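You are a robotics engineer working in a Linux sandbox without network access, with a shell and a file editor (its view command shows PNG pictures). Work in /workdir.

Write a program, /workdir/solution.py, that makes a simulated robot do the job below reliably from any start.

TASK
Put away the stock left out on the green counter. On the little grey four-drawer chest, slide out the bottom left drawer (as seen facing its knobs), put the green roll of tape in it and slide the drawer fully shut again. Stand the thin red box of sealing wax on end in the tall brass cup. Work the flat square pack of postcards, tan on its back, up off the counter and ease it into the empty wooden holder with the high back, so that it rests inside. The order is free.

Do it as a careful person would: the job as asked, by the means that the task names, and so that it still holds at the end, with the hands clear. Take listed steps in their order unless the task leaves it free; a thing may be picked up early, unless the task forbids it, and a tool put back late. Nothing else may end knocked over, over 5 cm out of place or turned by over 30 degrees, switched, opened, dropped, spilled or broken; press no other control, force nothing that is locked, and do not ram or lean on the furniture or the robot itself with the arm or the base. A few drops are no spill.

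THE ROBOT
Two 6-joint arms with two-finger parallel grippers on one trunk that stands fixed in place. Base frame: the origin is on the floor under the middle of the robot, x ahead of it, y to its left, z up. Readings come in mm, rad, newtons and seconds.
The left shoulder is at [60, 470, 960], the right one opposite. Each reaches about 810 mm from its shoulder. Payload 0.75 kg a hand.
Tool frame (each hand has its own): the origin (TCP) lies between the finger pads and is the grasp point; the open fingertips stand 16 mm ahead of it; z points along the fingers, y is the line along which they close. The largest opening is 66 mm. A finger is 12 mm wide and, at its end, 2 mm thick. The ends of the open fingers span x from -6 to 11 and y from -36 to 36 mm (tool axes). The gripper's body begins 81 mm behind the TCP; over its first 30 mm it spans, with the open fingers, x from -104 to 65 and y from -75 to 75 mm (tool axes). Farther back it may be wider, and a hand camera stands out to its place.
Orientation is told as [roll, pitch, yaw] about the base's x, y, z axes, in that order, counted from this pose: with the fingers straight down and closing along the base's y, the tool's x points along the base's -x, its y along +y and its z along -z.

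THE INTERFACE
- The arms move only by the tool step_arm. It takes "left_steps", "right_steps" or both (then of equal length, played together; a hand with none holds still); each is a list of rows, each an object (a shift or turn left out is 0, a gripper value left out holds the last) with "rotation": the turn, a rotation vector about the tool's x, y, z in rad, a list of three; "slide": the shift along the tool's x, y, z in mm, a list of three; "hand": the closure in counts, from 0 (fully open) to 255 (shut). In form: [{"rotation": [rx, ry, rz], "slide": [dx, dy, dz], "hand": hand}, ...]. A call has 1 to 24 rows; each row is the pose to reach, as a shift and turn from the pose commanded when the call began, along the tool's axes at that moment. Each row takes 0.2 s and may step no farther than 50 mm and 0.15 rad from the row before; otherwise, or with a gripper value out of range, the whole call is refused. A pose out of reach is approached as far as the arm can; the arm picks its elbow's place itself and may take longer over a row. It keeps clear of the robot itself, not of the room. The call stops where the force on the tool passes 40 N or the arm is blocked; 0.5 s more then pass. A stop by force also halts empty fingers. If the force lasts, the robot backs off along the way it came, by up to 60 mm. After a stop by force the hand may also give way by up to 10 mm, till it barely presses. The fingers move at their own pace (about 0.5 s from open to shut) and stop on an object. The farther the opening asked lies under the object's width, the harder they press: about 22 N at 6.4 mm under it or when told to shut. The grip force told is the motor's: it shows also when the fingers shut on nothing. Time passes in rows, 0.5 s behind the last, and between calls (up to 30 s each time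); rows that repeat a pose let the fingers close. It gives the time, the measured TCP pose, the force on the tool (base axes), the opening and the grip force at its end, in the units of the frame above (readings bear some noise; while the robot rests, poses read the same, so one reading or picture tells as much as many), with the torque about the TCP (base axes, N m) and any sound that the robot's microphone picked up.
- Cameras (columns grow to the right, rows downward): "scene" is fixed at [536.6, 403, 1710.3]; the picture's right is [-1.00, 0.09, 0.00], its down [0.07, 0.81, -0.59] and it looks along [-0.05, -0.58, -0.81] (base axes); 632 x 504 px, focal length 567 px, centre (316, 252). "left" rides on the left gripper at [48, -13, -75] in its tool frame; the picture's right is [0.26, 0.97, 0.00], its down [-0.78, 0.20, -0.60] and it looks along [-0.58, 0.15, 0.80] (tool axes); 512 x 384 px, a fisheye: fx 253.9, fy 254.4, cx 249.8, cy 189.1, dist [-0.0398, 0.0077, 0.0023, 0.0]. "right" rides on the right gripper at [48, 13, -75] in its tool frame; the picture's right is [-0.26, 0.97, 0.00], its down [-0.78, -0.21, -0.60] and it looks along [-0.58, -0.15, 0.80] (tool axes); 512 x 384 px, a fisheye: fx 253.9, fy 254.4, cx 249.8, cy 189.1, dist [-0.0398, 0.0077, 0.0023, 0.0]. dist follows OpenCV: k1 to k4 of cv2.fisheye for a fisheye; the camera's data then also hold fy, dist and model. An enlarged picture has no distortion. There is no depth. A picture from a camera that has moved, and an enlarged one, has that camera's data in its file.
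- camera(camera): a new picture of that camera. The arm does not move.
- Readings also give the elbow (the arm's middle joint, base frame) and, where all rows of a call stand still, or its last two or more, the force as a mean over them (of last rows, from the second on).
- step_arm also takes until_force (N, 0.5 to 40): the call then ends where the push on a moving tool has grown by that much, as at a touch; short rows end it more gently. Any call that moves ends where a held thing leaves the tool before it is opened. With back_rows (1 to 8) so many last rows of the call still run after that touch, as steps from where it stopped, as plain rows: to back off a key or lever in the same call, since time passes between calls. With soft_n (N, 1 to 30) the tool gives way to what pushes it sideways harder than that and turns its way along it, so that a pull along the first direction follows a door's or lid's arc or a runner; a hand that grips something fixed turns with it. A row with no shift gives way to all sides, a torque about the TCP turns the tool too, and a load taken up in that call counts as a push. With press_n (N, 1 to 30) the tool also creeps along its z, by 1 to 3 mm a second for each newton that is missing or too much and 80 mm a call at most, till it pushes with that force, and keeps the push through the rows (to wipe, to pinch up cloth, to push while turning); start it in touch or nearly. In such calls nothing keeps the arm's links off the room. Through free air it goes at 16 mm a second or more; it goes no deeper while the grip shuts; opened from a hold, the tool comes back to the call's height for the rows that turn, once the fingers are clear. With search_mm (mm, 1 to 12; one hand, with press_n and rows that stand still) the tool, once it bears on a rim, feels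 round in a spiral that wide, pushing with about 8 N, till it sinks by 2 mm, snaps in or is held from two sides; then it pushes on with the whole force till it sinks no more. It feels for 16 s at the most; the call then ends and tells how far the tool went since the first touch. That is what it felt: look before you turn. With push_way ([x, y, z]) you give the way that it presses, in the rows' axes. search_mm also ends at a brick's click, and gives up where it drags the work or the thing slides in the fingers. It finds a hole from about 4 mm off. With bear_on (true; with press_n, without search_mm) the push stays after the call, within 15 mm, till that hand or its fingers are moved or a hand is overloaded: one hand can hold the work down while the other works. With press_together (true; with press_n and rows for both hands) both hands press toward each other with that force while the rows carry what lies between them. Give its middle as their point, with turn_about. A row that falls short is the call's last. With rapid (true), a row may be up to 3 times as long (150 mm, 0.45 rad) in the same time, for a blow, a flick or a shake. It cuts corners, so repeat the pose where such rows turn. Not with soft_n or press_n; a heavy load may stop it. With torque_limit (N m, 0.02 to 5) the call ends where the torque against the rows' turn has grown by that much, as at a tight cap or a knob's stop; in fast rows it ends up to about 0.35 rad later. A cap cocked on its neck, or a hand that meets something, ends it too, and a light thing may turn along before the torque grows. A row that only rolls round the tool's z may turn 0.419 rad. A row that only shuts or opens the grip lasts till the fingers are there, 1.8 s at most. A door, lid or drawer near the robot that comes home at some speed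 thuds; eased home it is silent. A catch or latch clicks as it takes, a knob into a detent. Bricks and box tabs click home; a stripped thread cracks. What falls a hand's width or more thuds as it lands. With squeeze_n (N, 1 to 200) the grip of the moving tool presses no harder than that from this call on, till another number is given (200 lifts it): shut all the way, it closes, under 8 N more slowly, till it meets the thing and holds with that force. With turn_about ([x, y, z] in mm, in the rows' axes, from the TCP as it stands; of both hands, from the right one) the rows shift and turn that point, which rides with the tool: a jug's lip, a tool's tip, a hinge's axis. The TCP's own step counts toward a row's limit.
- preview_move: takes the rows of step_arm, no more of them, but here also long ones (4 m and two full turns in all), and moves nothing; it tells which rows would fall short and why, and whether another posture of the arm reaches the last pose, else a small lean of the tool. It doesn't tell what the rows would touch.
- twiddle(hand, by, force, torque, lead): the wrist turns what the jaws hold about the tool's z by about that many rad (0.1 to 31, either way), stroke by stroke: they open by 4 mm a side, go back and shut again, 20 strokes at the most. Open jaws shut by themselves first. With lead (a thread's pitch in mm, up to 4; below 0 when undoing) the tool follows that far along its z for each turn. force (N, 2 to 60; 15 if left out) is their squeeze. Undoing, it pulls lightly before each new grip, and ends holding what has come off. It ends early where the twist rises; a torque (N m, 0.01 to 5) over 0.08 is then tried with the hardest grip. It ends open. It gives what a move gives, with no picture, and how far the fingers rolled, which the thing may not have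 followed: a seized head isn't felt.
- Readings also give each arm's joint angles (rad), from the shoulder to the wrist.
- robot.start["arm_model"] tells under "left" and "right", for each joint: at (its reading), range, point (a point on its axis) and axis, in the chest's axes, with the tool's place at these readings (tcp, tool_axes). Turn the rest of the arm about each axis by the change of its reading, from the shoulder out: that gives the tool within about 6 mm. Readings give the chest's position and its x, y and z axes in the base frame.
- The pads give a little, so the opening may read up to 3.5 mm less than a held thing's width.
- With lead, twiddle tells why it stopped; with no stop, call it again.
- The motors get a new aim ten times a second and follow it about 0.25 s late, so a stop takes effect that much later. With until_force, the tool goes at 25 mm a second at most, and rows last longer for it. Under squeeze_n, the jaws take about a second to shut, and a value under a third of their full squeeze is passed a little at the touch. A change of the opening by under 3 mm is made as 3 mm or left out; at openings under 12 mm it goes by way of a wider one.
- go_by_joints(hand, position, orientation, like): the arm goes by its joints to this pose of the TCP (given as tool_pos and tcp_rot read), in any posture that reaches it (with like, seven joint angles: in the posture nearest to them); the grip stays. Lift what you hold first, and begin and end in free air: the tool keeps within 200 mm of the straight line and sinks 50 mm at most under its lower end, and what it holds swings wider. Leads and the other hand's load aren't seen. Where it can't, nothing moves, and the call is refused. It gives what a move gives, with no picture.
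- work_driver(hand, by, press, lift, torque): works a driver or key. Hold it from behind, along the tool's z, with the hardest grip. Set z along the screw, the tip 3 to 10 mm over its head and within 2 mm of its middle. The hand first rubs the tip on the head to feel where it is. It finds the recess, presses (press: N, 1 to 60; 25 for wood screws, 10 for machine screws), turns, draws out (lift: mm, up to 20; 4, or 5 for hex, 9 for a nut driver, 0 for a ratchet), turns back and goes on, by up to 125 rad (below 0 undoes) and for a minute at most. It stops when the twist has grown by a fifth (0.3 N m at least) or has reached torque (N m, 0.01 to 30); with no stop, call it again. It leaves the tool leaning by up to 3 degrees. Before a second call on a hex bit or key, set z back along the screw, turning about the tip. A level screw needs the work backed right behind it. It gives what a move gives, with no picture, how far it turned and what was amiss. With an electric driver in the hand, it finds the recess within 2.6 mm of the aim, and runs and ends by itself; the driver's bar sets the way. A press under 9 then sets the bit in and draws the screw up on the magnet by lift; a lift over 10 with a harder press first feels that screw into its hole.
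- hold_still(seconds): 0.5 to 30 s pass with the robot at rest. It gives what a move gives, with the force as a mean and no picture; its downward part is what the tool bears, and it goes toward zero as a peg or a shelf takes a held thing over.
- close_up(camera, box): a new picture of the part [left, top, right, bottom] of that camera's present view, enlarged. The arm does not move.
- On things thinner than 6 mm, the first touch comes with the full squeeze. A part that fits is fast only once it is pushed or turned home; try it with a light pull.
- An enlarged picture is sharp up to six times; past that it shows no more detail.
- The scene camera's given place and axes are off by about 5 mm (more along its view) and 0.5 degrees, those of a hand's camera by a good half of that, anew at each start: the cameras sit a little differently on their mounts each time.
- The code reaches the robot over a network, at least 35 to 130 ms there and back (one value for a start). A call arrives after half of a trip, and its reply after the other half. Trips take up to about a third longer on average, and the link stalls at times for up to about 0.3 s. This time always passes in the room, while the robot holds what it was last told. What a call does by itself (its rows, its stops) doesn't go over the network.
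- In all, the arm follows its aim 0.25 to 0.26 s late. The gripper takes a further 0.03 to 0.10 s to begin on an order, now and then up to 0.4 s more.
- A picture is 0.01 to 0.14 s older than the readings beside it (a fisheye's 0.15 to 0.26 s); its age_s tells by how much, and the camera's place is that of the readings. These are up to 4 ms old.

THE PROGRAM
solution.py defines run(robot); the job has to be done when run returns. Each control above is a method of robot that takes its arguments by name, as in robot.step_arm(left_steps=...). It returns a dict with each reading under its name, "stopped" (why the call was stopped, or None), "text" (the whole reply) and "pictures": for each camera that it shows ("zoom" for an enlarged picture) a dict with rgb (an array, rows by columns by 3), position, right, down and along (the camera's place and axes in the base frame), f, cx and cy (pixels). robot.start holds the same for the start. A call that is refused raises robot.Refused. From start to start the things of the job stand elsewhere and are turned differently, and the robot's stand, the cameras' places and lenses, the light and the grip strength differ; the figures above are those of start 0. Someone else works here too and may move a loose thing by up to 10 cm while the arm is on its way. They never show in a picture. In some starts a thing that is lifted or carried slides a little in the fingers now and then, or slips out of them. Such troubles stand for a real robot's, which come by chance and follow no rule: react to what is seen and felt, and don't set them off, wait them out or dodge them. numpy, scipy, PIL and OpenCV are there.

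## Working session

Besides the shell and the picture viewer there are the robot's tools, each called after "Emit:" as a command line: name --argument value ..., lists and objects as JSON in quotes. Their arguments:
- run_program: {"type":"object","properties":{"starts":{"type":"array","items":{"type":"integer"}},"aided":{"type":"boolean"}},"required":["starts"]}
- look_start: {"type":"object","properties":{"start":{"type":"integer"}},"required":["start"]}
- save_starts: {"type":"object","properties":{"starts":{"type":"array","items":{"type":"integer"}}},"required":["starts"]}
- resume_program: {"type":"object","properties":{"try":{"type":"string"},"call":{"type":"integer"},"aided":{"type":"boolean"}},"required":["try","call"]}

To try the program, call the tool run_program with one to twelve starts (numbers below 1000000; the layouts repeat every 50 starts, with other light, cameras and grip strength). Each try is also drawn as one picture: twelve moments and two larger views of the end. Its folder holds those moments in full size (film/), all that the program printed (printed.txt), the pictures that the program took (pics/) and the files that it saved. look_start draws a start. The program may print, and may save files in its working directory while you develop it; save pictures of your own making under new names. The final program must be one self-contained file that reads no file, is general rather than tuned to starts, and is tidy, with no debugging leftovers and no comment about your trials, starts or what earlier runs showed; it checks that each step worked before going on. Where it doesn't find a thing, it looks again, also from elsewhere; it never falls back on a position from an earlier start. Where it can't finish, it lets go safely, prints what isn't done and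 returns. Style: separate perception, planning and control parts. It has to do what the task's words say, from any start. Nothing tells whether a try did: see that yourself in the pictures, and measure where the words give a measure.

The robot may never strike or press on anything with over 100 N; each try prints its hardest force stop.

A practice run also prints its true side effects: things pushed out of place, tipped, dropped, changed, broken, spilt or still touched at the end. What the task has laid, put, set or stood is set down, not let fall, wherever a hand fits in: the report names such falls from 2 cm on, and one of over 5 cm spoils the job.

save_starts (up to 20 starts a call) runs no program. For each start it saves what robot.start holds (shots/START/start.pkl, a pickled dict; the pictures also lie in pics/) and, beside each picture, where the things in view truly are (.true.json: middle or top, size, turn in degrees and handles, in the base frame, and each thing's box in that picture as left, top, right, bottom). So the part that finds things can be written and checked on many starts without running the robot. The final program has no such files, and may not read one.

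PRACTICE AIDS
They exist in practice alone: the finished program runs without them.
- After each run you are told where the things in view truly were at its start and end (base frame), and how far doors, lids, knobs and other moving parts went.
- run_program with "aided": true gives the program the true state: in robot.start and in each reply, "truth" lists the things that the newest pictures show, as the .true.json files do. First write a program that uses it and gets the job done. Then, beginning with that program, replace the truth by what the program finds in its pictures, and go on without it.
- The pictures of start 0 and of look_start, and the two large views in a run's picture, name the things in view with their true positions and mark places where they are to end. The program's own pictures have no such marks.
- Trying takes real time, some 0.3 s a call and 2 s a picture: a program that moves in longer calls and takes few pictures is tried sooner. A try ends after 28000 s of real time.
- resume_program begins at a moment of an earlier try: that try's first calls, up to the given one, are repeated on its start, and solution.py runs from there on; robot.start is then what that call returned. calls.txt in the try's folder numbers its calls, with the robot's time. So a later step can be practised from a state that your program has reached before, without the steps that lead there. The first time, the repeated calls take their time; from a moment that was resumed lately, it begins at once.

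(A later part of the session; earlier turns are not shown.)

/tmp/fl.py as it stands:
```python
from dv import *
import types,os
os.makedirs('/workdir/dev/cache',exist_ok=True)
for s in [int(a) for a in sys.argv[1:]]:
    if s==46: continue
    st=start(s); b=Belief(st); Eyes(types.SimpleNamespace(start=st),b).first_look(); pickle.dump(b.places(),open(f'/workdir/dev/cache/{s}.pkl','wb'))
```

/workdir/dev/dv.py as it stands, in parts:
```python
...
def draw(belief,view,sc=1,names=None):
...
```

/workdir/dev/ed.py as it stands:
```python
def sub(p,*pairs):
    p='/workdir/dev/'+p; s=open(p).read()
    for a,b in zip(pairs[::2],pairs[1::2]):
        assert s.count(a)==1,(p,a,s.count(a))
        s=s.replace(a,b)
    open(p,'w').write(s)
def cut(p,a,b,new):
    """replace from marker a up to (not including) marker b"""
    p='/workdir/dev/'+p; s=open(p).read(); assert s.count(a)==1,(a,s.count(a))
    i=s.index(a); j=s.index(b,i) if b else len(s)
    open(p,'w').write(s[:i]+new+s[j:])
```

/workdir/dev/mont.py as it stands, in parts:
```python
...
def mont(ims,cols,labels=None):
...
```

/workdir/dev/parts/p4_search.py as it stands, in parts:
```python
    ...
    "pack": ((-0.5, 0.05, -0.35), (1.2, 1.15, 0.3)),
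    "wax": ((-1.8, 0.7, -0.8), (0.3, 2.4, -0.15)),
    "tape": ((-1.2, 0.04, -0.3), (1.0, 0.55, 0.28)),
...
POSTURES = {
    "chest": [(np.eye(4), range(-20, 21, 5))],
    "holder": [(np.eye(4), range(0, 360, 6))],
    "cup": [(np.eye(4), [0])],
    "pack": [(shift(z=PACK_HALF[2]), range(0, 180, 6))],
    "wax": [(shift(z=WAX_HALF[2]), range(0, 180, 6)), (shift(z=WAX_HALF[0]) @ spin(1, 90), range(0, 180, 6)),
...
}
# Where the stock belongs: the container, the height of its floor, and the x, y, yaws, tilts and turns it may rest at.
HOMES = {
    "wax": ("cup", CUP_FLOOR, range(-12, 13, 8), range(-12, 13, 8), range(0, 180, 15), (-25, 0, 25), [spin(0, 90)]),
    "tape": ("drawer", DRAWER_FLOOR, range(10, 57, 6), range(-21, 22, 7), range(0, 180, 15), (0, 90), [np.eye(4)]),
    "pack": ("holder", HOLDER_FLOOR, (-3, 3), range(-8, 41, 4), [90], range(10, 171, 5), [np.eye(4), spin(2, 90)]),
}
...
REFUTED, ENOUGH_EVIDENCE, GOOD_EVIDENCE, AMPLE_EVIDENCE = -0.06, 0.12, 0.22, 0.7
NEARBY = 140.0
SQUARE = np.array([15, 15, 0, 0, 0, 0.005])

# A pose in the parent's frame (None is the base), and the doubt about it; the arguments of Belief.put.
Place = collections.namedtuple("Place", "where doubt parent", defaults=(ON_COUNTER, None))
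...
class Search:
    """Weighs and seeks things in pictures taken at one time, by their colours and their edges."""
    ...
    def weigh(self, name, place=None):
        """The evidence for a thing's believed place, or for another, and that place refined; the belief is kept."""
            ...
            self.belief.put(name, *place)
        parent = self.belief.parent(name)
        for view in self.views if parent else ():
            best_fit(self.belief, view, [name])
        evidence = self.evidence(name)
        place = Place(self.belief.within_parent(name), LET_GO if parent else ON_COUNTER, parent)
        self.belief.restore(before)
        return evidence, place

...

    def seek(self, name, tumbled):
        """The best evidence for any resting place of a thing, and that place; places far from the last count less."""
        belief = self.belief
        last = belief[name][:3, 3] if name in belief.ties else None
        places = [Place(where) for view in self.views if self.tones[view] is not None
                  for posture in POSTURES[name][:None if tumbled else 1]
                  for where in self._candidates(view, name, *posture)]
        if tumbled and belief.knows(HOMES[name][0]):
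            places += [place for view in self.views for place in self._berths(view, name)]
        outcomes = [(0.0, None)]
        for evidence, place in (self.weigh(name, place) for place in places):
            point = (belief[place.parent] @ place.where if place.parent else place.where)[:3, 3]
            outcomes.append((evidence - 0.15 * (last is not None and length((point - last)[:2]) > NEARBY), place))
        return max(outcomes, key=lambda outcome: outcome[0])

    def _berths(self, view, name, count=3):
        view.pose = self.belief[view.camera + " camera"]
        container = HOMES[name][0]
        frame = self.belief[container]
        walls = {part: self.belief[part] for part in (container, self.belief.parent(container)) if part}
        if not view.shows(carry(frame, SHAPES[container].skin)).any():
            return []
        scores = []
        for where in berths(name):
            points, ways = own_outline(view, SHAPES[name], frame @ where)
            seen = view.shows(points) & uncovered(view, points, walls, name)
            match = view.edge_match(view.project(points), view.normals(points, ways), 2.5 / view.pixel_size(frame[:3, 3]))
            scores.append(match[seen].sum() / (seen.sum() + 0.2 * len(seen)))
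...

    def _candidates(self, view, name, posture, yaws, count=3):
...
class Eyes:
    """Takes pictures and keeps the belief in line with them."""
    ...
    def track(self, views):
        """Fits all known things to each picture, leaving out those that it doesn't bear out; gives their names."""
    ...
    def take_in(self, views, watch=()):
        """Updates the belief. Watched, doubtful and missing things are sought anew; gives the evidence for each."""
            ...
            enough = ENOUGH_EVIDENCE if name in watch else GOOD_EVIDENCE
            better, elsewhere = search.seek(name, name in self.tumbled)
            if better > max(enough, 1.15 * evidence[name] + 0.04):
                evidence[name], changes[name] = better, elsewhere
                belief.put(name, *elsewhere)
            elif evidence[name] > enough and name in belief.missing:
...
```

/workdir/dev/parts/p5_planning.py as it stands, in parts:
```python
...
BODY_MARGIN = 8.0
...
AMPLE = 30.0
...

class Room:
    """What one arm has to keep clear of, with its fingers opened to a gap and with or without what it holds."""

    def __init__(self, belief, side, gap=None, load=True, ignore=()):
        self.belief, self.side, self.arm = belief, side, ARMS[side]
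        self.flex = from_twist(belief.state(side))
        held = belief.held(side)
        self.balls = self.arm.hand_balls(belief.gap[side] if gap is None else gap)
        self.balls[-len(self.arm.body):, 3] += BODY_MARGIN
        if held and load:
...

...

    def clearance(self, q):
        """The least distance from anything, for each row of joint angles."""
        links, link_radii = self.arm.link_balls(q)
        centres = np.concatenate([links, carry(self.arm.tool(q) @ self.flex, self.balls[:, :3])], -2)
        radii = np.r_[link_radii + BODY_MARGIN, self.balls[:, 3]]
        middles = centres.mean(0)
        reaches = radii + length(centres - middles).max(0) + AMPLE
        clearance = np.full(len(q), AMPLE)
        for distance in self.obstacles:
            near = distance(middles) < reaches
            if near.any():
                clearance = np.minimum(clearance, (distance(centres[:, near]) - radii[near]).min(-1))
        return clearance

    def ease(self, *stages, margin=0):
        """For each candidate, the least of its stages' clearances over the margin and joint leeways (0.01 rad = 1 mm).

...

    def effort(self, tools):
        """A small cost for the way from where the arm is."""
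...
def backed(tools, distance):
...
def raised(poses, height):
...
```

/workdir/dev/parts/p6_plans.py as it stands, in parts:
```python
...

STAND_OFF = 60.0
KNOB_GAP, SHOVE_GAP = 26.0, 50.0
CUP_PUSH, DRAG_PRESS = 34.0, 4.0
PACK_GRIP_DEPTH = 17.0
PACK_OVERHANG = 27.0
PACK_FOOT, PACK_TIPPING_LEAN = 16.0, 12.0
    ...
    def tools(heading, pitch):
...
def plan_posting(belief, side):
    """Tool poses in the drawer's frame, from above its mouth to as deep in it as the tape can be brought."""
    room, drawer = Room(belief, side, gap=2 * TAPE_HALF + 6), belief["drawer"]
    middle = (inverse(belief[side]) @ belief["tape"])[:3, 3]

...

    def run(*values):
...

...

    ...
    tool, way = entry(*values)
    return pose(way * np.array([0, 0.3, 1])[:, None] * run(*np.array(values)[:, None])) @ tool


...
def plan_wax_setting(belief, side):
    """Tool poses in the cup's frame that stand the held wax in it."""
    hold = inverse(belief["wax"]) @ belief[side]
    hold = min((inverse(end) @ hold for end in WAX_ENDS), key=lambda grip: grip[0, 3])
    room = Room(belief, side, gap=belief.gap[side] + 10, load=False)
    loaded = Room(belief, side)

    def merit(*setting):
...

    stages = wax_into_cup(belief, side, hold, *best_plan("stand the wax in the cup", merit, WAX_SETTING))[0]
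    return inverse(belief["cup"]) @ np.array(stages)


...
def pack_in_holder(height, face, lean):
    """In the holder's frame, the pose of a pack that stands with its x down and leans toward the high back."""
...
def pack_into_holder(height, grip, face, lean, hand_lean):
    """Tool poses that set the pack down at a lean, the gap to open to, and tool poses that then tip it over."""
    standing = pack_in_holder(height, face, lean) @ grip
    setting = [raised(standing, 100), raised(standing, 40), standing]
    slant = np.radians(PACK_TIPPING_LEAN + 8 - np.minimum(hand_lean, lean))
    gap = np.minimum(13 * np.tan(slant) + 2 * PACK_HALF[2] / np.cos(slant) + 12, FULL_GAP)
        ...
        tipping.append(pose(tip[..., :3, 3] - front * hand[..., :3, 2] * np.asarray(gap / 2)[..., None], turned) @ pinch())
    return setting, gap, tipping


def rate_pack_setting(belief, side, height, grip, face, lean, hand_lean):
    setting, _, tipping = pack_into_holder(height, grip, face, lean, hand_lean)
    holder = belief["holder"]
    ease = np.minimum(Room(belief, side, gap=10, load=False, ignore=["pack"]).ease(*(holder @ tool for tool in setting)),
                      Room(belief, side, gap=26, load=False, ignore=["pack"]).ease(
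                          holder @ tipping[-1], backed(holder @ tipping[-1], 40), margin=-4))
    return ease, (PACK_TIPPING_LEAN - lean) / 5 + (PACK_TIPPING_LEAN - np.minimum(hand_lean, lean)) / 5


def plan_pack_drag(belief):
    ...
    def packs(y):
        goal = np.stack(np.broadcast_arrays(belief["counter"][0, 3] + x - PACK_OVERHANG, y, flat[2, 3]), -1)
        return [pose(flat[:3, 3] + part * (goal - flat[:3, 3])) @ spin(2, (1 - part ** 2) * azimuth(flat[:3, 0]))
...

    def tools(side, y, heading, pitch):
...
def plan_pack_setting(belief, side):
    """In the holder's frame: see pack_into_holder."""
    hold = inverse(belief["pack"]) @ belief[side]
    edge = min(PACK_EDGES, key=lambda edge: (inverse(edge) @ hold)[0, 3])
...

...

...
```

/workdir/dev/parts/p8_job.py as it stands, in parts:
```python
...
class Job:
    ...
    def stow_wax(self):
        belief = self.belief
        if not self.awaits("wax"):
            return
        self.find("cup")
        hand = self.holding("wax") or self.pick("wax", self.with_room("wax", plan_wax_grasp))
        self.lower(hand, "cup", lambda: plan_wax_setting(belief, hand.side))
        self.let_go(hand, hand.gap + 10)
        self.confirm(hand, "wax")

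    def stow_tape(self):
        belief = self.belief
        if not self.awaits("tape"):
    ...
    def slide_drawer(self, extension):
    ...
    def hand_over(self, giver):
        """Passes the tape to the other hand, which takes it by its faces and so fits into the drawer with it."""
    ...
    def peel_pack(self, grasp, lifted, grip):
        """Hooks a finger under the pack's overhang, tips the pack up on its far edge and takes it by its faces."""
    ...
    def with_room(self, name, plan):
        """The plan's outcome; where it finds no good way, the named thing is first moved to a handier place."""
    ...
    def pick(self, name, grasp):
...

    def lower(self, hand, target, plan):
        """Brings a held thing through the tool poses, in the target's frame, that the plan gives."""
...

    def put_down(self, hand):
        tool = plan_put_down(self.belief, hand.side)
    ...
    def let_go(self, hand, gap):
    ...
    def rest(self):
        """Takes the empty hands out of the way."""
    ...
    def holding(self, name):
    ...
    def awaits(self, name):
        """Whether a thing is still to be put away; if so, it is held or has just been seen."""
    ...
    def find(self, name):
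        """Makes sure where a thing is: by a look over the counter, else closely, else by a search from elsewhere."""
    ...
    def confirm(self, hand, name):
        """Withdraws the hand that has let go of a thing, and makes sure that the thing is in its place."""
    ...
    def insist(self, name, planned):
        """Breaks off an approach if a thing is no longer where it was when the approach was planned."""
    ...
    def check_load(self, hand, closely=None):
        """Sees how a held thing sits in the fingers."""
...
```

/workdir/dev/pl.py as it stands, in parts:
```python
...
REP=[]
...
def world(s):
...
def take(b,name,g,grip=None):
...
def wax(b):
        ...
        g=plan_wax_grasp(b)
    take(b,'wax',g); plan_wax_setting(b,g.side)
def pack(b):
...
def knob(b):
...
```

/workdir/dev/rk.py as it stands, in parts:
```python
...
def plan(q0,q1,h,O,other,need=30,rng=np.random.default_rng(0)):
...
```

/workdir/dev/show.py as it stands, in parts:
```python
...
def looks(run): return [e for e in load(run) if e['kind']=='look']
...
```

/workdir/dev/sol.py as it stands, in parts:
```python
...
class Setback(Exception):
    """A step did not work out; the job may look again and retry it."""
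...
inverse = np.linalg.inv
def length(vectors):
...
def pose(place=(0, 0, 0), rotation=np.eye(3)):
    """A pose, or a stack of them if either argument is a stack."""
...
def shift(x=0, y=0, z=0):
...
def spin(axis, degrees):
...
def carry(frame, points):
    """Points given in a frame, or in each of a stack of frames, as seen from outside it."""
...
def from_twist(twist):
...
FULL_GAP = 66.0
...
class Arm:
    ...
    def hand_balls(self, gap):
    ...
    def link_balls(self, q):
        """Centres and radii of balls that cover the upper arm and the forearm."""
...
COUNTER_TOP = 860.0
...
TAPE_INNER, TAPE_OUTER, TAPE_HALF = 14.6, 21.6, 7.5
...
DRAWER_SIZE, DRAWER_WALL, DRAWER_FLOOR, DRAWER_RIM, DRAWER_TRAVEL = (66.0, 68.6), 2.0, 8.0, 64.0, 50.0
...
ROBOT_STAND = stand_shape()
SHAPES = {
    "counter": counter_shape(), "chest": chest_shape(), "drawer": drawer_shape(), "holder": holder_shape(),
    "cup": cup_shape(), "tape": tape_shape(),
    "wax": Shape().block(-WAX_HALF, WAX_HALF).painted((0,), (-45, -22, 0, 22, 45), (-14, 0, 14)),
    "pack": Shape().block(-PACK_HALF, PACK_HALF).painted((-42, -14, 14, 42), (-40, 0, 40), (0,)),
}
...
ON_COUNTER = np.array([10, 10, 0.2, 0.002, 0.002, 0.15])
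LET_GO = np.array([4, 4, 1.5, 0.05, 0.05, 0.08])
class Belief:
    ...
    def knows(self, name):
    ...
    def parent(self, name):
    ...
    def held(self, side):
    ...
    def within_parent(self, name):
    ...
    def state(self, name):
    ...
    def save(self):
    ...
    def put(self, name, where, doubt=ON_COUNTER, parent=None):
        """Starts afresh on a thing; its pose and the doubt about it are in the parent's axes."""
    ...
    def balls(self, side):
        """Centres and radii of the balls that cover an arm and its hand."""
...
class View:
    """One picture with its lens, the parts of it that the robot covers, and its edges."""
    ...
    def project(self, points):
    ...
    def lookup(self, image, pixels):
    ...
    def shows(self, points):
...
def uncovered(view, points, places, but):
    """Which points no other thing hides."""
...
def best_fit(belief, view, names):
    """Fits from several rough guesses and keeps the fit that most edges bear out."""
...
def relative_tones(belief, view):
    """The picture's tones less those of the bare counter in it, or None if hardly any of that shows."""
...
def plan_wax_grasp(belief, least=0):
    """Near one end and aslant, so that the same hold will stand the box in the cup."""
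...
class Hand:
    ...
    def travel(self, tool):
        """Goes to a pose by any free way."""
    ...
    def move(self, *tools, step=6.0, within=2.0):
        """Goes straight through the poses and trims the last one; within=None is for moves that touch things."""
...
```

```bash
cd /workdir/dev; cat > /tmp/e.py <<'E'
from ed import *
sub('parts/p5_planning.py',
'''class Room:
''','''def least_distance(obstacles, centres, radii):
    """For each row of balls, their least distance from the obstacles, up to AMPLE."""
    middles, least = centres.mean(0), np.full(len(centres), AMPLE)
    reaches = radii + length(centres - middles).max(0) + AMPLE
    for distance in obstacles:
        near = distance(middles) < reaches
        if near.any():
            least = np.minimum(least, (distance(centres[:, near]) - radii[near]).min(-1))
    return least


class Room:
''',
'''        self.flex = from_twist(belief.state(side))
''','''        self.flex, self.offsets = from_twist(belief.state(side)), belief.state(side + " joints").copy()
''',
'''        self.balls = self.arm.hand_balls(belief.gap[side] if gap is None else gap)
''','''        self.bare = self.arm.hand_balls(belief.gap[side] if gap is None else gap)
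        self.balls = self.bare.copy()
''')
cut('parts/p5_planning.py','    def clearance(self, q):','    def ease(self','''    def clearance(self, q):
        """The least distance from anything, for each row of joint angles.

        The robot itself refuses to go near its stand, and it judges that by its uncorrected readings.
        """
        links, link_radii = self.arm.link_balls(q)
        centres = np.concatenate([links, carry(self.arm.tool(q) @ self.flex, self.balls[:, :3])], -2)
        as_read = carry(self.arm.tool(q - self.offsets), self.bare[:, :3])
        return np.minimum(least_distance(self.obstacles, centres, np.r_[link_radii + BODY_MARGIN, self.balls[:, 3]]),
                          least_distance([ROBOT_STAND.distance], as_read, self.bare[:, 3] + BODY_MARGIN))

''')
sub('parts/p6_plans.py',
'''
STAND_OFF = 60.0
KNOB_GAP, SHOVE_GAP = 26.0, 50.0
''','''# In a container's frame, the tool's poses that bring a thing in, the gap to open to, and any poses that follow.
Setting = collections.namedtuple("Setting", "tools gap afterwards", defaults=[()])

STAND_OFF = 60.0
KNOB_GAP, SHOVE_GAP = 36.0, 50.0
''',
'''    """Tool poses in the drawer's frame, from above its mouth to as deep in it as the tape can be brought."""
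    room, drawer = Room(belief, side, gap=2 * TAPE_HALF + 6), belief["drawer"]
''','''    """From above the drawer's mouth to as deep in it as the tape can be brought."""
    gap = belief.gap[side] + 6
    room, drawer = Room(belief, side, gap=gap), belief["drawer"]
''',
'''    return pose(way * np.array([0, 0.3, 1])[:, None] * run(*np.array(values)[:, None])) @ tool
''','''    return Setting(pose(way * np.array([0, 0.3, 1])[:, None] * run(*np.array(values)[:, None])) @ tool, gap)
''',
'''    """Tool poses in the cup's frame that stand the held wax in it."""
''','''    """From above the cup till the wax stands on its floor."""
''',
'''    room = Room(belief, side, gap=belief.gap[side] + 10, load=False)
    loaded = Room(belief, side)
''','''    gap = min(belief.gap[side] + 10, FULL_GAP)
    room, loaded = Room(belief, side, gap=gap, load=False), Room(belief, side)
''',
'''    return inverse(belief["cup"]) @ np.array(stages)
''','''    return Setting(inverse(belief["cup"]) @ np.array(stages), gap)
''',
'''    """Tool poses that set the pack down at a lean, the gap to open to, and tool poses that then tip it over."""
    standing = pack_in_holder(height, face, lean) @ grip
    setting = [raised(standing, 100), raised(standing, 40), standing]
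''','''    """A setting that stands the pack down at a lean and then tips it over against the high back."""
    standing = pack_in_holder(height, face, lean) @ grip
''',
'''    return setting, gap, tipping
''','''    return Setting([raised(standing, 100), raised(standing, 40), standing], gap, tipping)
''',
'''    setting, _, tipping = pack_into_holder(height, grip, face, lean, hand_lean)
    holder = belief["holder"]
    ease = np.minimum(Room(belief, side, gap=10, load=False, ignore=["pack"]).ease(*(holder @ tool for tool in setting)),
                      Room(belief, side, gap=26, load=False, ignore=["pack"]).ease(
                          holder @ tipping[-1], backed(holder @ tipping[-1], 40), margin=-4))
    return ease, (PACK_TIPPING_LEAN - lean) / 5 + (PACK_TIPPING_LEAN - np.minimum(hand_lean, lean)) / 5
''','''    setting = pack_into_holder(height, grip, face, lean, hand_lean)
    stages, last = [belief["holder"] @ tool for tool in setting.tools], belief["holder"] @ setting.afterwards[-1]
    shut, opened = (Room(belief, side, gap=gap, load=False, ignore=["pack"]) for gap in (10, 26))
    ease = np.minimum(shut.ease(*stages), opened.ease(last, backed(last, 40), margin=-4))
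    return ease, (2 * PACK_TIPPING_LEAN - lean - np.minimum(hand_lean, lean)) / 5 + shut.effort(stages[0])
''',
'''    """In the holder's frame: see pack_into_holder."""
''','''    """From above the holder till the pack leans on its high back."""
''',
'''belief["counter"][0, 3] + x - PACK_OVERHANG, y, flat[2, 3]), -1)''','''belief["counter"][0, 3] + x - PACK_OVERHANG, y, COUNTER_TOP + z), -1)''')
sub('parts/p8_job.py',
'''        belief = self.belief
        if not self.awaits("wax"):
            return
        self.find("cup")
        hand = self.holding("wax") or self.pick("wax", self.with_room("wax", plan_wax_grasp))
        self.lower(hand, "cup", lambda: plan_wax_setting(belief, hand.side))
        self.let_go(hand, hand.gap + 10)
        self.confirm(hand, "wax")
''','''        if self.awaits("wax"):
            self.find("cup")
            hand = self.holding("wax") or self.pick("wax", self.with_room("wax", plan_wax_grasp))
            self.set_in(hand, plan_wax_setting)
''',
'''        belief = self.belief
        if not self.awaits("tape"):
            return
        self.slide_drawer(DRAWER_TRAVEL)
        hand = self.holding("tape") or self.pick("tape", self.with_room("tape", plan_tape_grasp))
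        if hand.gap > TAPE_OUTER + TAPE_HALF:
            hand = self.hand_over(hand)
        self.lower(hand, "drawer", lambda: plan_posting(belief, hand.side))
        self.let_go(hand, hand.gap + 6)
        self.confirm(hand, "tape")
''','''        if self.awaits("tape"):
            self.slide_drawer(DRAWER_TRAVEL)
            hand = self.holding("tape") or self.pick("tape", self.with_room("tape", plan_tape_grasp))
            self.set_in(self.hand_over(hand) if hand.gap > TAPE_OUTER + TAPE_HALF else hand, plan_posting)
''',
'''        belief = self.belief
        if not self.awaits("pack"):
            return
        self.find("holder")
        hand = self.holding("pack") or self.peel_pack(*self.with_room("pack", plan_pack_grasp))
        self.lower(hand, "holder", lambda: plan_pack_setting(belief, hand.side)[0])
        _, gap, tipping = plan_pack_setting(belief, hand.side)
        self.let_go(hand, gap)
        hand.move(*(belief["holder"] @ tool for tool in tipping), step=3, within=None)
        self.confirm(hand, "pack")
''','''        if self.awaits("pack"):
            self.find("holder")
            hand = self.holding("pack") or self.peel_pack(*self.with_room("pack", plan_pack_grasp))
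            self.set_in(hand, plan_pack_setting)
''')
cut('parts/p8_job.py','    def lower(self','    def put_down(self','''    def set_in(self, hand, plan):
        """Brings a held thing into its container in stages, looking before each, and leaves it there."""
        belief, name = self.belief, self.belief.held(hand.side)
        container = HOMES[name][0]
        self.rest()
        planned = belief[container]
        hand.travel(planned @ plan(belief, hand.side).tools[0])
        self.check_load(hand, planned[:3, 3])
        self.insist(container, planned)
        setting, hold = plan(belief, hand.side), belief.within_parent(name)
        hand.travel(belief[container] @ setting.tools[0])
        for count, tool in enumerate(setting.tools[1:], 2):
            self.check_load(hand, planned[:3, 3])
            self.insist(container, planned)
            slide = inverse(belief.within_parent(name)) @ hold
            if SHAPES[name].distance(carry(slide, SHAPES[name].skin)).max() > 7:
                raise Setback(f"the {name} has slid in the fingers")
            hand.move(belief[container] @ tool, step=4, within=2 if count < len(setting.tools) else None)
        self.let_go(hand, setting.gap)
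        if setting.afterwards:
            hand.move(*belief[container] @ np.array(setting.afterwards), step=3, within=None)
        self.confirm(hand, name)

''')
sub('parts/p4_search.py',
'''# Where the stock belongs:''','''# The ways a dropped thing can lie propped on another, with one edge on the counter.
PROPPED = {
    "wax": [spin(axis, tilt) @ spin(1, 90) for axis, tilt in ((0, 14), (0, 35), (0, 60), (1, 30), (1, 65))],
    "tape": list(spin(0, [25, 55])),
    "pack": list(spin(0, [14, 35, 65])),
}
# Where the stock belongs:''',
'''SQUARE = np.array([15, 15, 0, 0, 0, 0.005])
''','''SQUARE = np.array([15, 15, 0, 0, 0, 0.005])
ASKEW = np.array([8, 8, 6, 0.15, 0.15, 0.15])
''',
'''        parent = self.belief.parent(name)
        for view in self.views if parent else ():
            best_fit(self.belief, view, [name])
        evidence = self.evidence(name)
        place = Place(self.belief.within_parent(name), LET_GO if parent else ON_COUNTER, parent)
''','''        parent = self.belief.parent(name)
        doubt = place.doubt if place else LET_GO if parent else ON_COUNTER
        for view in self.views if doubt is not ON_COUNTER else ():
            best_fit(self.belief, view, [name])
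        evidence = self.evidence(name)
        place = Place(self.belief.within_parent(name), doubt, parent)
''')
cut('parts/p4_search.py','    def seek(self','    def _berths(self','''    def seek(self, name, tumbled):
        """The best evidence for any resting place of a thing, and that place."""
        places = self._on_counter(name, POSTURES[name][:None if tumbled else 1], ON_COUNTER)
        if tumbled and self.belief.knows(HOMES[name][0]):
            places += [place for view in self.views for place in self._berths(view, name)]
        return self._likeliest(name, places)

    def seek_propped(self, name):
        """Like seek, for a thing that lies askew on another."""
        postures = [(shift(z=-carry(turned, SHAPES[name].skin)[:, 2].min()) @ turned, range(0, 360, 8))
                    for turned in PROPPED[name]]
        return self._likeliest(name, self._on_counter(name, postures, ASKEW))

    def _likeliest(self, name, places):
        """Places far from where the thing was last count less."""
        belief, outcomes = self.belief, [(0.0, None)]
        last = belief[name][:3, 3] if name in belief.ties else None
        for evidence, place in (self.weigh(name, place) for place in places):
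            point = (belief[place.parent] @ place.where if place.parent else place.where)[:3, 3]
            outcomes.append((evidence - 0.15 * (last is not None and length((point - last)[:2]) > NEARBY), place))
        return max(outcomes, key=lambda outcome: outcome[0])

    def _on_counter(self, name, postures, doubt):
        return [Place(where, doubt) for view in self.views if self.tones[view] is not None
                for posture in postures for where in self._candidates(view, name, *posture)]

''')
E
./py /tmp/e.py; python3 build.py harness main; cat > /tmp/t.py <<'E'
from show import *
LL=looks('019_start131')
for i in (11,12,13,14):
    e=LL[i]; b=e['before']; views=[View(c,p,b) for c,p in e['pics']]
    ey=Eyes(None,b); ey.track(views); S=Search(b,views)
    t=time.time(); ev,pl=S.seek('wax',True); t1=time.time()
    ev2,p2=S.seek_propped('wax')
    print(i,[v.camera for v in views],round(ev,2),pl and pl.where[:3,3],f'{t1-t:.1f}s',round(ev2,2),p2 and (p2.where[:3,3],p2.where[2,:3]),f'{time.time()-t1:.1f}s')
print(e['truth']['sealing wax box'],e['truth']['washi tape roll'],LL[0]['truth']['washi tape roll'])
E
./py /tmp/t.py
```

```text
11 ['scene', 'scene', 'left', 'right'] 0.0 None 3.2s 0.73 (array([351.79,  52.09, 880.24]), array([-0.95,  0.14, -0.28])) 8.6s
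12 ['left', 'scene'] 0.0 None 0.9s 0.1 (array([352.18,  51.64, 879.12]), array([-0.95,  0.12, -0.28])) 2.0s
13 ['left', 'scene'] 0.0 None 0.9s 0.0 None 0.2s
14 ['right', 'scene'] 0.03 [381.07  49.1  867.  ] 0.3s 0.02 (array([385.52,  50.45, 874.47]), array([-0.73, -0.12, -0.67])) 1.5s
{'name': 'sealing wax box', 'centre': [348.0, 57.0, 880.0], 'size': [14.0, 108.0, 46.0], 'yaw': -180.0, 'tilt': 74, 'foot_top_z': [860.0, 901.0]} {'name': 'washi tape roll', 'centre': [375.0, 49.0, 868.0], 'size': [44.0, 42.0, 15.0], 'yaw': 18.0, 'tilt': 0, 'foot_top_z': [860.0, 875.0]} {'name': 'washi tape roll', 'centre': [368.0, 59.0, 867.0], 'size': [44.0, 42.0, 15.0], 'yaw': 14.0, 'tilt': 0, 'foot_top_z': [860.0, 875.0]}
```

```bash
cd /workdir/dev; cat > /tmp/t.py <<'E'
from show import *
LL=looks('019_start131'); ims=[]
for i in (11,12,13):
    e=LL[i]; b=e['before']; views=[View(c,p,b) for c,p in e['pics']]
    ey=Eyes(None,b); ey.track(views); S=Search(b,views)
    if i==11: ev2,p2=S.seek_propped('wax')
    b.put('wax',*p2)
    for v in views:
        print(i,v.camera,Search(b,[v]).weigh('wax')[0], S.tones[v] is not None)
    for v in views[:3] if i==11 else views[:1]:
        if v.rgb.shape[1]==632 and v is views[0]: continue
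        best_fit(b,v,['wax']); im=draw(b,v,512/v.rgb.shape[1]); ims.append(im)
save('/tmp/o.png',mont(ims,2,list('abcdef')))
E
./py /tmp/t.py
```

```text
11 scene -0.03188820630387862 True
11 scene -0.08304804626076996 True
11 left 0.4835831854659159 True
11 right 0.44863618484911333 True
12 left 0.20478711867073657 True
12 scene -0.04516909879352246 True
13 left 0.0 True
13 scene 0.0 True
```

View /tmp/o.png

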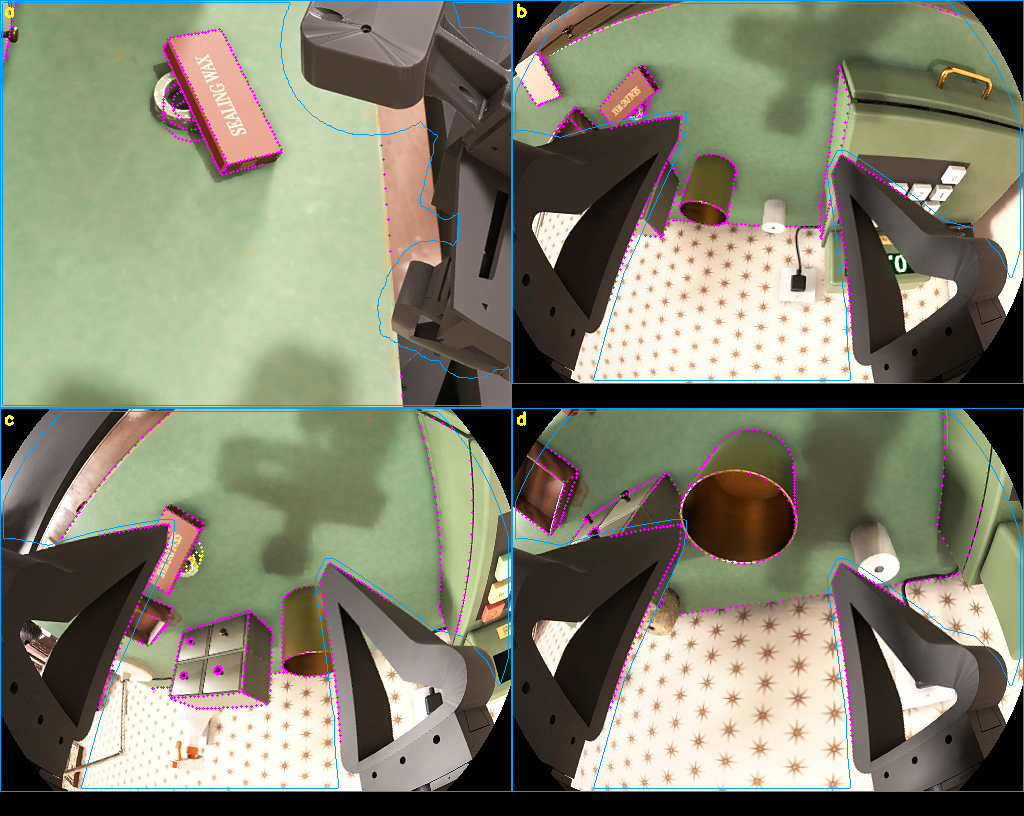

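```bash
cd /workdir/dev; cat > /tmp/t.py <<'E'
from show import *
import glob
rows={}; ims=[]
for run in sorted(glob.glob('/workdir/runs/01[7-9]*')):
    LL=looks(run.split('/')[-1])
    for e in LL:
        if e['fn']!='take_in': continue
        b=e['after']
        for name in ('wax','pack','tape'):
            if name not in e['tumbled'] or not b.knows(name): continue
            if b.parent(name) in ARMS and e['i']%3: continue
            if b.parent(name) not in (None,*ARMS) and len(e['pics'])<4: continue
            for c,p in e['pics']:
                if b.parent(name) in ARMS and c!='scene': continue
                v=View(c,p,b); t=relative_tones(b,v)
                if t is None: continue
                P=carry(b[name],SHAPES[name].paint); P=P[v.shows(P)&uncovered(v,P,b.places(),name)]
                if len(P)<4: continue
                m=np.median(v.lookup(t,v.project(P)),0)
                face=np.sign((v.pose[:3,3]-b[name][:3,3])@b[name][:3,2]) if name=='pack' else 0
                rows.setdefault((name,'held' if b.parent(name) in ARMS else b.parent(name),face),[]).append(m)
                if name=='pack' and face<0 and c=='scene' and len(ims)<6 and v.focal[0]>900 and np.random.rand()<.3: ims.append(cv2.resize(v.rgb,(400,320)))
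for k,v in rows.items(): print(k,len(v),np.percentile(v,[2,10,50,90,98],axis=0).T.round(2).tolist())
if ims: save('/tmp/o.png',mont(ims,3,list('abcdef')))
E
./py /tmp/t.py
```

```text
('wax', 'held', 0) 55 [[-1.28, -1.12, -0.63, -0.39, -0.29], [0.97, 1.07, 1.29, 1.49, 1.55], [-0.59, -0.5, -0.4, -0.32, -0.3]]
('wax', 'cup', 0) 299 [[-1.76, -1.52, -0.98, -0.54, -0.41], [0.83, 0.89, 1.14, 1.35, 1.44], [-0.54, -0.47, -0.39, -0.24, -0.16]]
('tape', 'held', 0) 48 [[-0.94, -0.31, 0.13, 0.35, 0.44], [0.11, 0.14, 0.24, 0.32, 0.44], [-0.22, -0.15, -0.06, 0.09, 0.1]]
('pack', 'held', 1.0) 26 [[-0.71, -0.4, -0.1, 0.17, 0.39], [0.28, 0.44, 0.72, 0.96, 1.07], [-0.44, -0.39, -0.28, -0.05, 0.06]]
('wax', None, 0) 28 [[-1.44, -1.01, -0.67, -0.38, -0.37], [0.94, 1.01, 1.33, 1.9, 1.95], [-0.49, -0.45, -0.36, -0.32, -0.26]]
('pack', 'held', -1.0) 9 [[-0.32, -0.3, 0.36, 0.6, 0.7], [0.11, 0.11, 0.21, 0.65, 0.79], [-0.3, -0.26, 0.19, 0.23, 0.25]]
('tape', None, 0) 102 [[-0.71, -0.03, 0.23, 0.32, 0.36], [0.1, 0.14, 0.18, 0.23, 0.26], [-0.11, -0.02, 0.04, 0.07, 0.08]]
('pack', 'holder', -1.0) 21 [[0.08, 0.1, 0.42, 0.52, 0.52], [0.14, 0.14, 0.24, 0.61, 0.63], [-0.12, -0.1, 0.2, 0.21, 0.22]]
('tape', 'drawer', 0) 2 [[-0.26, -0.25, -0.18, -0.11, -0.1], [0.26, 0.26, 0.29, 0.31, 0.32], [-0.05, -0.05, -0.04, -0.04, -0.04]]
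```

View /tmp/o.png

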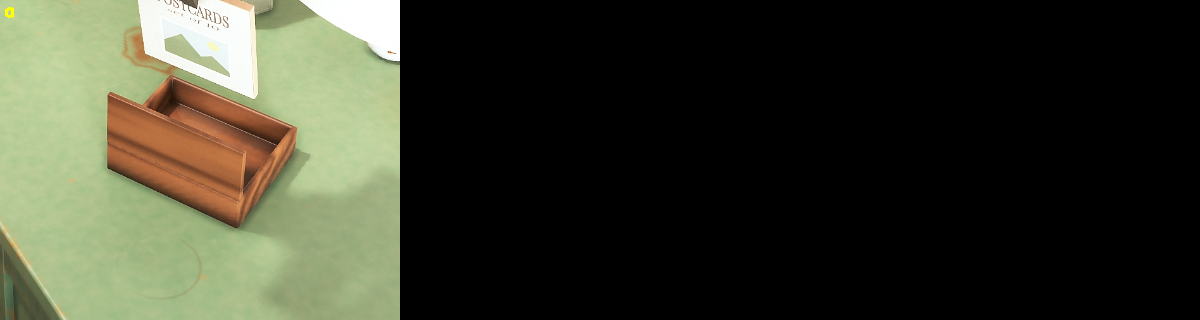

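```bash
cd /workdir/dev; cat > /tmp/e.py <<'E'
from ed import *
sub('parts/p4_search.py',
'"wax": ((-1.8, 0.7, -0.8), (0.3, 2.4, -0.15)),','"wax": ((-1.9, 0.6, -0.8), (0.5, 2.4, 0.0)),',
'''        """Like seek, for a thing that lies askew on another."""
''','''        """Like seek, for a thing that lies askew on another; that is rare, so it counts less."""
''',
'''        return self._likeliest(name, self._on_counter(name, postures, ASKEW))
''','''        evidence, place = self._likeliest(name, self._on_counter(name, postures, ASKEW))
        return evidence - ENOUGH_EVIDENCE, place
''',
'''            better, elsewhere = search.seek(name, name in self.tumbled)
''','''            better, elsewhere = search.seek(name, name in self.tumbled)
            if name in watch and name in self.tumbled and max(better, evidence[name]) < AMPLE_EVIDENCE:
                better, elsewhere = max((better, elsewhere), search.seek_propped(name), key=lambda outcome: outcome[0])
''')
sub('pl.py',"take(b,'wax',g); plan_wax_setting","take(b,'wax',g); plan_wax_setting")
E
./py /tmp/e.py; python3 build.py harness main; cat fl.py | head -30; cat > /tmp/t.py <<'E'
from show import *
LL=looks('019_start131')
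for i in (11,12,13):
    e=LL[i]; b=e['before']; views=[View(c,p,b) for c,p in e['pics']]
    ey=Eyes(None,b); ey.tumbled={'wax'}; t=time.time()
    print(i,ey.take_in(views,['wax']),b.missing,b['wax'][:3,3],b['wax'][2,:3],time.time()-t)
    if i==11:
        try: print(plan_wax_grasp(b,92))
        except Setback as x: print(x)
E
./py /tmp/t.py
```

```text
"""fl.py starts... : first look against the truth"""
from dv import *
class R: pass
for s in [int(a) for a in sys.argv[1:]]:
    if s==46: continue
    r=R(); r.start=start(s); b=Belief(r.start); t=time.time(); Eyes(r,b).first_look(); P=true_poses(truth(s)); o=[]
    for k in ['counter',*COLOURS]:
        if not b.knows(k): o.append(k+':none'+('' if k in P else '?')); continue
        if k not in P: continue
        d=length(b[k][:3,3]-P[k][:3,3]); a=(azimuth(b[k][:3,0])-azimuth(P[k][:3,0])); m={'wax':180,'pack':90,'cup':1e-3,'tape':1e-3}.get(k,360); a=(a+m/2)%m-m/2
        if d>14 or abs(a)>6: o.append(f'{k}:{d:.0f}mm/{a:.0f}')
    print(s,*o,f'{time.time()-t:.0f}s',flush=True)
11 {'wax': 1.6642459796589297, 'tape': -0.016829533065213752} set() [352.09  52.58 879.97] [-0.96  0.14 -0.23] 14.300516128540039
Grasp(side='left', grip=array([[  0.47,   0.  ,   0.88, -12.76],
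       [ -0.88,  -0.  ,   0.47, -40.5 ],
       [  0.  ,  -1.  ,   0.  ,  -0.  ],
       [  0.  ,   0.  ,   0.  ,   1.  ]]), gap=66.0, width=46.0)
12 {'wax': 0.3506943503272887, 'tape': 0.37835076073607854} set() [352.25  52.75 880.15] [-0.95  0.14 -0.28] 5.4732513427734375
13 {'wax': 0.0, 'tape': 0.0} {'wax', 'tape'} [324.5  169.87 883.  ] [0. 0. 1.] 2.237537384033203
```

```bash
cd /workdir/dev; cat > /tmp/k.py <<'E'
import pl,sys
from pl import *
for s in map(int,sys.argv[1:]):
    if s==46: continue
    try:
        b=world(s); b.put('wax',b['cup']@shift(z=58)@spin(0,90)); knob(b)
    except Setback: pass
    except KeyError as e: REP.append(f'no {e}')
    print(s,*[r for r in REP],flush=True)
E
(./py /tmp/k.py $(seq 0 24) > /tmp/k1.txt &  ./py /tmp/k.py $(seq 25 49) > /tmp/k2.txt; wait); cat /tmp/k1.txt /tmp/k2.txt | grep -v "^[0-9]* take:11[0-9]"
```

```text
16 FAIL(take the knob) push:116 [right,72,45] take:102 [right,22,28,-11]
18 take:109 [right,4,33,39]
```

Emit:
run_program --starts '[131,132,124,133,134,136,137,138,140,144,148,149]' --aided true

```text
start 131: the program ran to its end; ended at 368 s after 196 calls; force stops 0; side effects: none; picture: runs/022_start131/film.png
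truly, at the start (base frame, mm): third small drawer middle [547.0, 18.0, 888.0], slid to 0.0 (shut 0.0, open 50.0); washi tape roll middle [368.0, 59.0, 867.0], turned 14.0 degrees; third small drawer tray top [547.0, 18.0, 868.0], turned -90.0 degrees; sealing wax box middle [256.0, 167.0, 883.0], turned 154.0 degrees; postcard pack middle [262.0, -159.0, 863.0], turned -90.0 degrees; postcard box top [422.0, -133.0, 865.0], turned 111.0 degrees; postcard box middle [422.0, -133.0, 901.0], turned 111.0 degrees; second small drawer middle [547.0, -58.0, 953.0], slid to 0.0 (shut 0.0, open 50.0); first small drawer middle [547.0, 18.0, 953.0], slid to 0.0 (shut 0.0, open 50.0); small drawer chest middle [550.0, -20.0, 927.0], turned -90.0 degrees; fourth small drawer middle [547.0, -58.0, 888.0], slid to 0.0 (shut 0.0, open 50.0); brass cup middle [544.0, 149.0, 910.0], turned 14.0 degrees; cash key middle [451.0, 397.0, 965.0], slid to -0.0 (shut 0.0, open 3.0); spray bottle trigger middle [643.0, -200.0, 1085.0], turned to -0.0 degrees (shut 0.0, open 20.0); add key middle [493.0, 397.0, 965.0], slid to -0.0 (shut 0.0, open 3.0); six key middle [493.0, 442.0, 965.0], slid to -0.0 (shut 0.0, open 3.0)
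truly, at the end (base frame, mm): third small drawer middle [547.0, 18.0, 888.0], slid to -0.0 (shut 0.0, open 50.0); sealing wax box middle [542.0, 150.0, 918.0], turned -124.0 degrees; postcard pack middle [390.0, -145.0, 916.0], turned 111.0 degrees; postcard box top [422.0, -133.0, 865.0], turned 111.0 degrees; three key middle [451.0, 442.0, 965.0], slid to -0.0 (shut 0.0, open 3.0); two dollar coin middle [372.0, 422.0, 876.0], turned -90.0 degrees; two key middle [451.0, 481.0, 965.0], slid to -0.0 (shut 0.0, open 3.0); zero key middle [409.0, 520.0, 965.0], slid to -0.0 (shut 0.0, open 3.0); postcard box middle [422.0, -133.0, 901.0], turned 111.0 degrees; one key middle [451.0, 520.0, 965.0], slid to -0.0 (shut 0.0, open 3.0); five key middle [493.0, 481.0, 965.0], slid to -0.0 (shut 0.0, open 3.0); four key middle [493.0, 520.0, 965.0], slid to -0.0 (shut 0.0, open 3.0); cash drawer middle [433.0, 519.0, 889.0], slid to 0.0 (shut 0.0, open 170.0); desk lamp middle [501.0, -460.0, 1088.0], turned -90.0 degrees; brass cup middle [544.0, 149.0, 910.0], turned 14.0 degrees; cash register middle [500.0, 520.0, 960.0], turned -90.0 degrees
truly, parts that move: third small drawer slides from 0 (shut) to 50 (open) mm: 0 at the start, 0 to 50 on the way, -0 at the end; second small drawer slides from 0 (shut) to 50 (open) mm: 0 at the start, 0 to 0 on the way, 0 at the end; first small drawer slides from 0 (shut) to 50 (open) mm: 0 at the start, 0 to 0 on the way, 0 at the end; fourth small drawer slides from 0 (shut) to 50 (open) mm: 0 at the start, 0 to 0 on the way, 0 at the end; cash key slides from 0 (shut) to 3 (open) mm: -0 at the start, -0 to -0 on the way, -0 at the end; spray bottle trigger turns from 0 (shut) to 20 (open) degrees: -0 at the start, -0 to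 -0 on the way, -0 at the end; add key slides from 0 (shut) to 3 (open) mm: -0 at the start, -0 to -0 on the way, -0 at the end; six key slides from 0 (shut) to 3 (open) mm: -0 at the start, -0 to -0 on the way, -0 at the end

start 132: the program ran to its end; ended at 432 s after 213 calls; force stops 0; side effects: none; picture: runs/022_start132/film.png
truly, at the start (base frame, mm): third small drawer middle [547.0, 18.0, 888.0], slid to 0.0 (shut 0.0, open 50.0); washi tape roll middle [258.0, 106.0, 867.0], turned 4.0 degrees; third small drawer tray top [547.0, 18.0, 868.0], turned -90.0 degrees; sealing wax box middle [420.0, 246.0, 883.0], turned -78.0 degrees; postcard pack middle [262.0, -159.0, 863.0], turned -90.0 degrees; postcard box top [406.0, -213.0, 865.0], turned -174.0 degrees; brass cup middle [495.0, 129.0, 910.0], turned -29.0 degrees; postcard box middle [406.0, -213.0, 901.0], turned -174.0 degrees; cash key middle [451.0, 397.0, 965.0], slid to -0.0 (shut 0.0, open 3.0); first small drawer middle [547.0, 18.0, 953.0], slid to 0.0 (shut 0.0, open 50.0); second small drawer middle [547.0, -58.0, 953.0], slid to 0.0 (shut 0.0, open 50.0); three key middle [451.0, 442.0, 965.0], slid to -0.0 (shut 0.0, open 3.0); clear key middle [535.0, 397.0, 965.0], slid to -0.0 (shut 0.0, open 3.0); small drawer chest middle [550.0, -20.0, 927.0], turned -90.0 degrees; six key middle [493.0, 442.0, 965.0], slid to -0.0 (shut 0.0, open 3.0); fourth small drawer middle [547.0, -58.0, 888.0], slid to 0.0 (shut 0.0, open 50.0)
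truly, at the end (base frame, mm): third small drawer middle [548.0, 18.0, 888.0], slid to -0.0 (shut 0.0, open 50.0); sealing wax box middle [494.0, 128.0, 918.0], turned 42.0 degrees; postcard pack middle [409.0, -247.0, 916.0], turned -174.0 degrees; postcard box top [406.0, -213.0, 865.0], turned -174.0 degrees; postcard box middle [406.0, -213.0, 901.0], turned -174.0 degrees; three key middle [451.0, 442.0, 965.0], slid to -0.0 (shut 0.0, open 3.0); two dollar coin middle [372.0, 422.0, 876.0], turned -90.0 degrees; two key middle [451.0, 481.0, 965.0], slid to -0.0 (shut 0.0, open 3.0); zero key middle [409.0, 520.0, 965.0], slid to -0.0 (shut 0.0, open 3.0); one key middle [451.0, 520.0, 965.0], slid to -0.0 (shut 0.0, open 3.0); five key middle [493.0, 481.0, 965.0], slid to -0.0 (shut 0.0, open 3.0); brass cup middle [495.0, 129.0, 910.0], turned -29.0 degrees; desk lamp middle [501.0, -460.0, 1088.0], turned -90.0 degrees; four key middle [493.0, 520.0, 965.0], slid to -0.0 (shut 0.0, open 3.0); cash drawer middle [433.0, 519.0, 889.0], slid to 0.0 (shut 0.0, open 170.0); seven key middle [535.0, 520.0, 965.0], slid to -0.0 (shut 0.0, open 3.0)
truly, parts that move: third small drawer slides from 0 (shut) to 50 (open) mm: 0 at the start, 0 to 50 on the way, -0 at the end; cash key slides from 0 (shut) to 3 (open) mm: -0 at the start, -0 to -0 on the way, -0 at the end; first small drawer slides from 0 (shut) to 50 (open) mm: 0 at the start, 0 to 0 on the way, 0 at the end; second small drawer slides from 0 (shut) to 50 (open) mm: 0 at the start, 0 to 0 on the way, 0 at the end; three key slides from 0 (shut) to 3 (open) mm: -0 at the start, -0 to -0 on the way, -0 at the end; clear key slides from 0 (shut) to 3 (open) mm: -0 at the start, -0 to -0 on the way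, -0 at the end; six key slides from 0 (shut) to 3 (open) mm: -0 at the start, -0 to -0 on the way, -0 at the end; fourth small drawer slides from 0 (shut) to 50 (open) mm: 0 at the start, 0 to 0 on the way, 0 at the end
Setback: the tape has slid in the fingers.

start 124: the program ran to its end; ended at 364 s after 204 calls; force stops 0; side effects: none; picture: runs/022_start124/film.png
truly, at the start (base frame, mm): washi tape roll middle [311.0, 44.0, 867.0], turned 72.0 degrees; sealing wax box middle [351.0, 154.0, 883.0], turned 12.0 degrees; postcard pack middle [262.0, -159.0, 863.0], turned -90.0 degrees; postcard box top [421.0, -238.0, 865.0], turned 73.0 degrees; cash key middle [451.0, 397.0, 965.0], slid to -0.0 (shut 0.0, open 3.0); postcard box middle [421.0, -238.0, 901.0], turned 73.0 degrees; brass cup middle [517.0, 229.0, 910.0], turned 162.0 degrees; second small drawer middle [547.0, -58.0, 953.0], slid to 0.0 (shut 0.0, open 50.0); add key middle [493.0, 397.0, 965.0], slid to -0.0 (shut 0.0, open 3.0); first small drawer middle [547.0, 18.0, 953.0], slid to 0.0 (shut 0.0, open 50.0); small drawer chest middle [550.0, -20.0, 927.0], turned -90.0 degrees; fourth small drawer middle [547.0, -58.0, 888.0], slid to 0.0 (shut 0.0, open 50.0); six key middle [493.0, 442.0, 965.0], slid to -0.0 (shut 0.0, open 3.0); spray bottle trigger middle [643.0, -200.0, 1085.0], turned to -0.0 degrees (shut 0.0, open 20.0); five key middle [493.0, 481.0, 965.0], slid to -0.0 (shut 0.0, open 3.0); zero key middle [409.0, 520.0, 965.0], slid to -0.0 (shut 0.0, open 3.0)
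truly, at the end (base frame, mm): third small drawer middle [547.0, 19.0, 888.0], slid to -0.0 (shut 0.0, open 50.0); sealing wax box middle [515.0, 225.0, 918.0], turned -103.0 degrees; postcard pack middle [390.0, -224.0, 915.0], turned 73.0 degrees; postcard box top [421.0, -238.0, 865.0], turned 73.0 degrees; cash key middle [451.0, 397.0, 965.0], slid to -0.0 (shut 0.0, open 3.0); postcard box middle [421.0, -238.0, 901.0], turned 73.0 degrees; three key middle [451.0, 442.0, 965.0], slid to -0.0 (shut 0.0, open 3.0); two dollar coin middle [372.0, 422.0, 876.0], turned -90.0 degrees; add key middle [493.0, 397.0, 965.0], slid to -0.0 (shut 0.0, open 3.0); two key middle [451.0, 481.0, 965.0], slid to -0.0 (shut 0.0, open 3.0); zero key middle [409.0, 520.0, 965.0], slid to -0.0 (shut 0.0, open 3.0); six key middle [493.0, 442.0, 965.0], slid to -0.0 (shut 0.0, open 3.0); one key middle [451.0, 520.0, 965.0], slid to -0.0 (shut 0.0, open 3.0); five key middle [493.0, 481.0, 965.0], slid to -0.0 (shut 0.0, open 3.0); brass cup middle [517.0, 229.0, 910.0], turned 162.0 degrees; four key middle [493.0, 520.0, 965.0], slid to -0.0 (shut 0.0, open 3.0)
truly, parts that move: cash key slides from 0 (shut) to 3 (open) mm: -0 at the start, -0 to -0 on the way, -0 at the end; second small drawer slides from 0 (shut) to 50 (open) mm: 0 at the start, 0 to 0.1 on the way, 0 at the end; add key slides from 0 (shut) to 3 (open) mm: -0 at the start, -0 to -0 on the way, -0 at the end; first small drawer slides from 0 (shut) to 50 (open) mm: 0 at the start, 0 to 0.3 on the way, 0.3 at the end; fourth small drawer slides from 0 (shut) to 50 (open) mm: 0 at the start, 0 to 0 on the way, 0 at the end; six key slides from 0 (shut) to 3 (open) mm: -0 at the start, -0 to -0 on the way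, -0 at the end; spray bottle trigger turns from 0 (shut) to 20 (open) degrees: -0 at the start, -0 to -0 on the way, -0 at the end; five key slides from 0 (shut) to 3 (open) mm: -0 at the start, -0 to -0 on the way, -0 at the end

start 133: the program ran to its end; ended at 371 s after 212 calls; force stops 0; side effects: none; picture: runs/022_start133/film.png
truly, at the start (base frame, mm): third small drawer middle [547.0, 18.0, 888.0], slid to 0.0 (shut 0.0, open 50.0); washi tape roll middle [359.0, 110.0, 867.0], turned 27.0 degrees; third small drawer tray top [547.0, 18.0, 868.0], turned -90.0 degrees; sealing wax box middle [471.0, 156.0, 883.0], turned 29.0 degrees; postcard pack middle [262.0, -159.0, 863.0], turned -90.0 degrees; postcard box middle [427.0, -241.0, 901.0], turned 65.0 degrees; second small drawer middle [547.0, -58.0, 953.0], slid to 0.0 (shut 0.0, open 50.0); first small drawer middle [547.0, 18.0, 953.0], slid to 0.0 (shut 0.0, open 50.0); small drawer chest middle [550.0, -20.0, 927.0], turned -90.0 degrees; fourth small drawer middle [547.0, -58.0, 888.0], slid to 0.0 (shut 0.0, open 50.0); cash key middle [451.0, 397.0, 965.0], slid to -0.0 (shut 0.0, open 3.0); spray bottle trigger middle [643.0, -200.0, 1085.0], turned to -0.0 degrees (shut 0.0, open 20.0); add key middle [493.0, 397.0, 965.0], slid to -0.0 (shut 0.0, open 3.0); three key middle [451.0, 442.0, 965.0], slid to -0.0 (shut 0.0, open 3.0); brass cup middle [605.0, 161.0, 910.0], turned 103.0 degrees; clear key middle [535.0, 397.0, 965.0], slid to -0.0 (shut 0.0, open 3.0)
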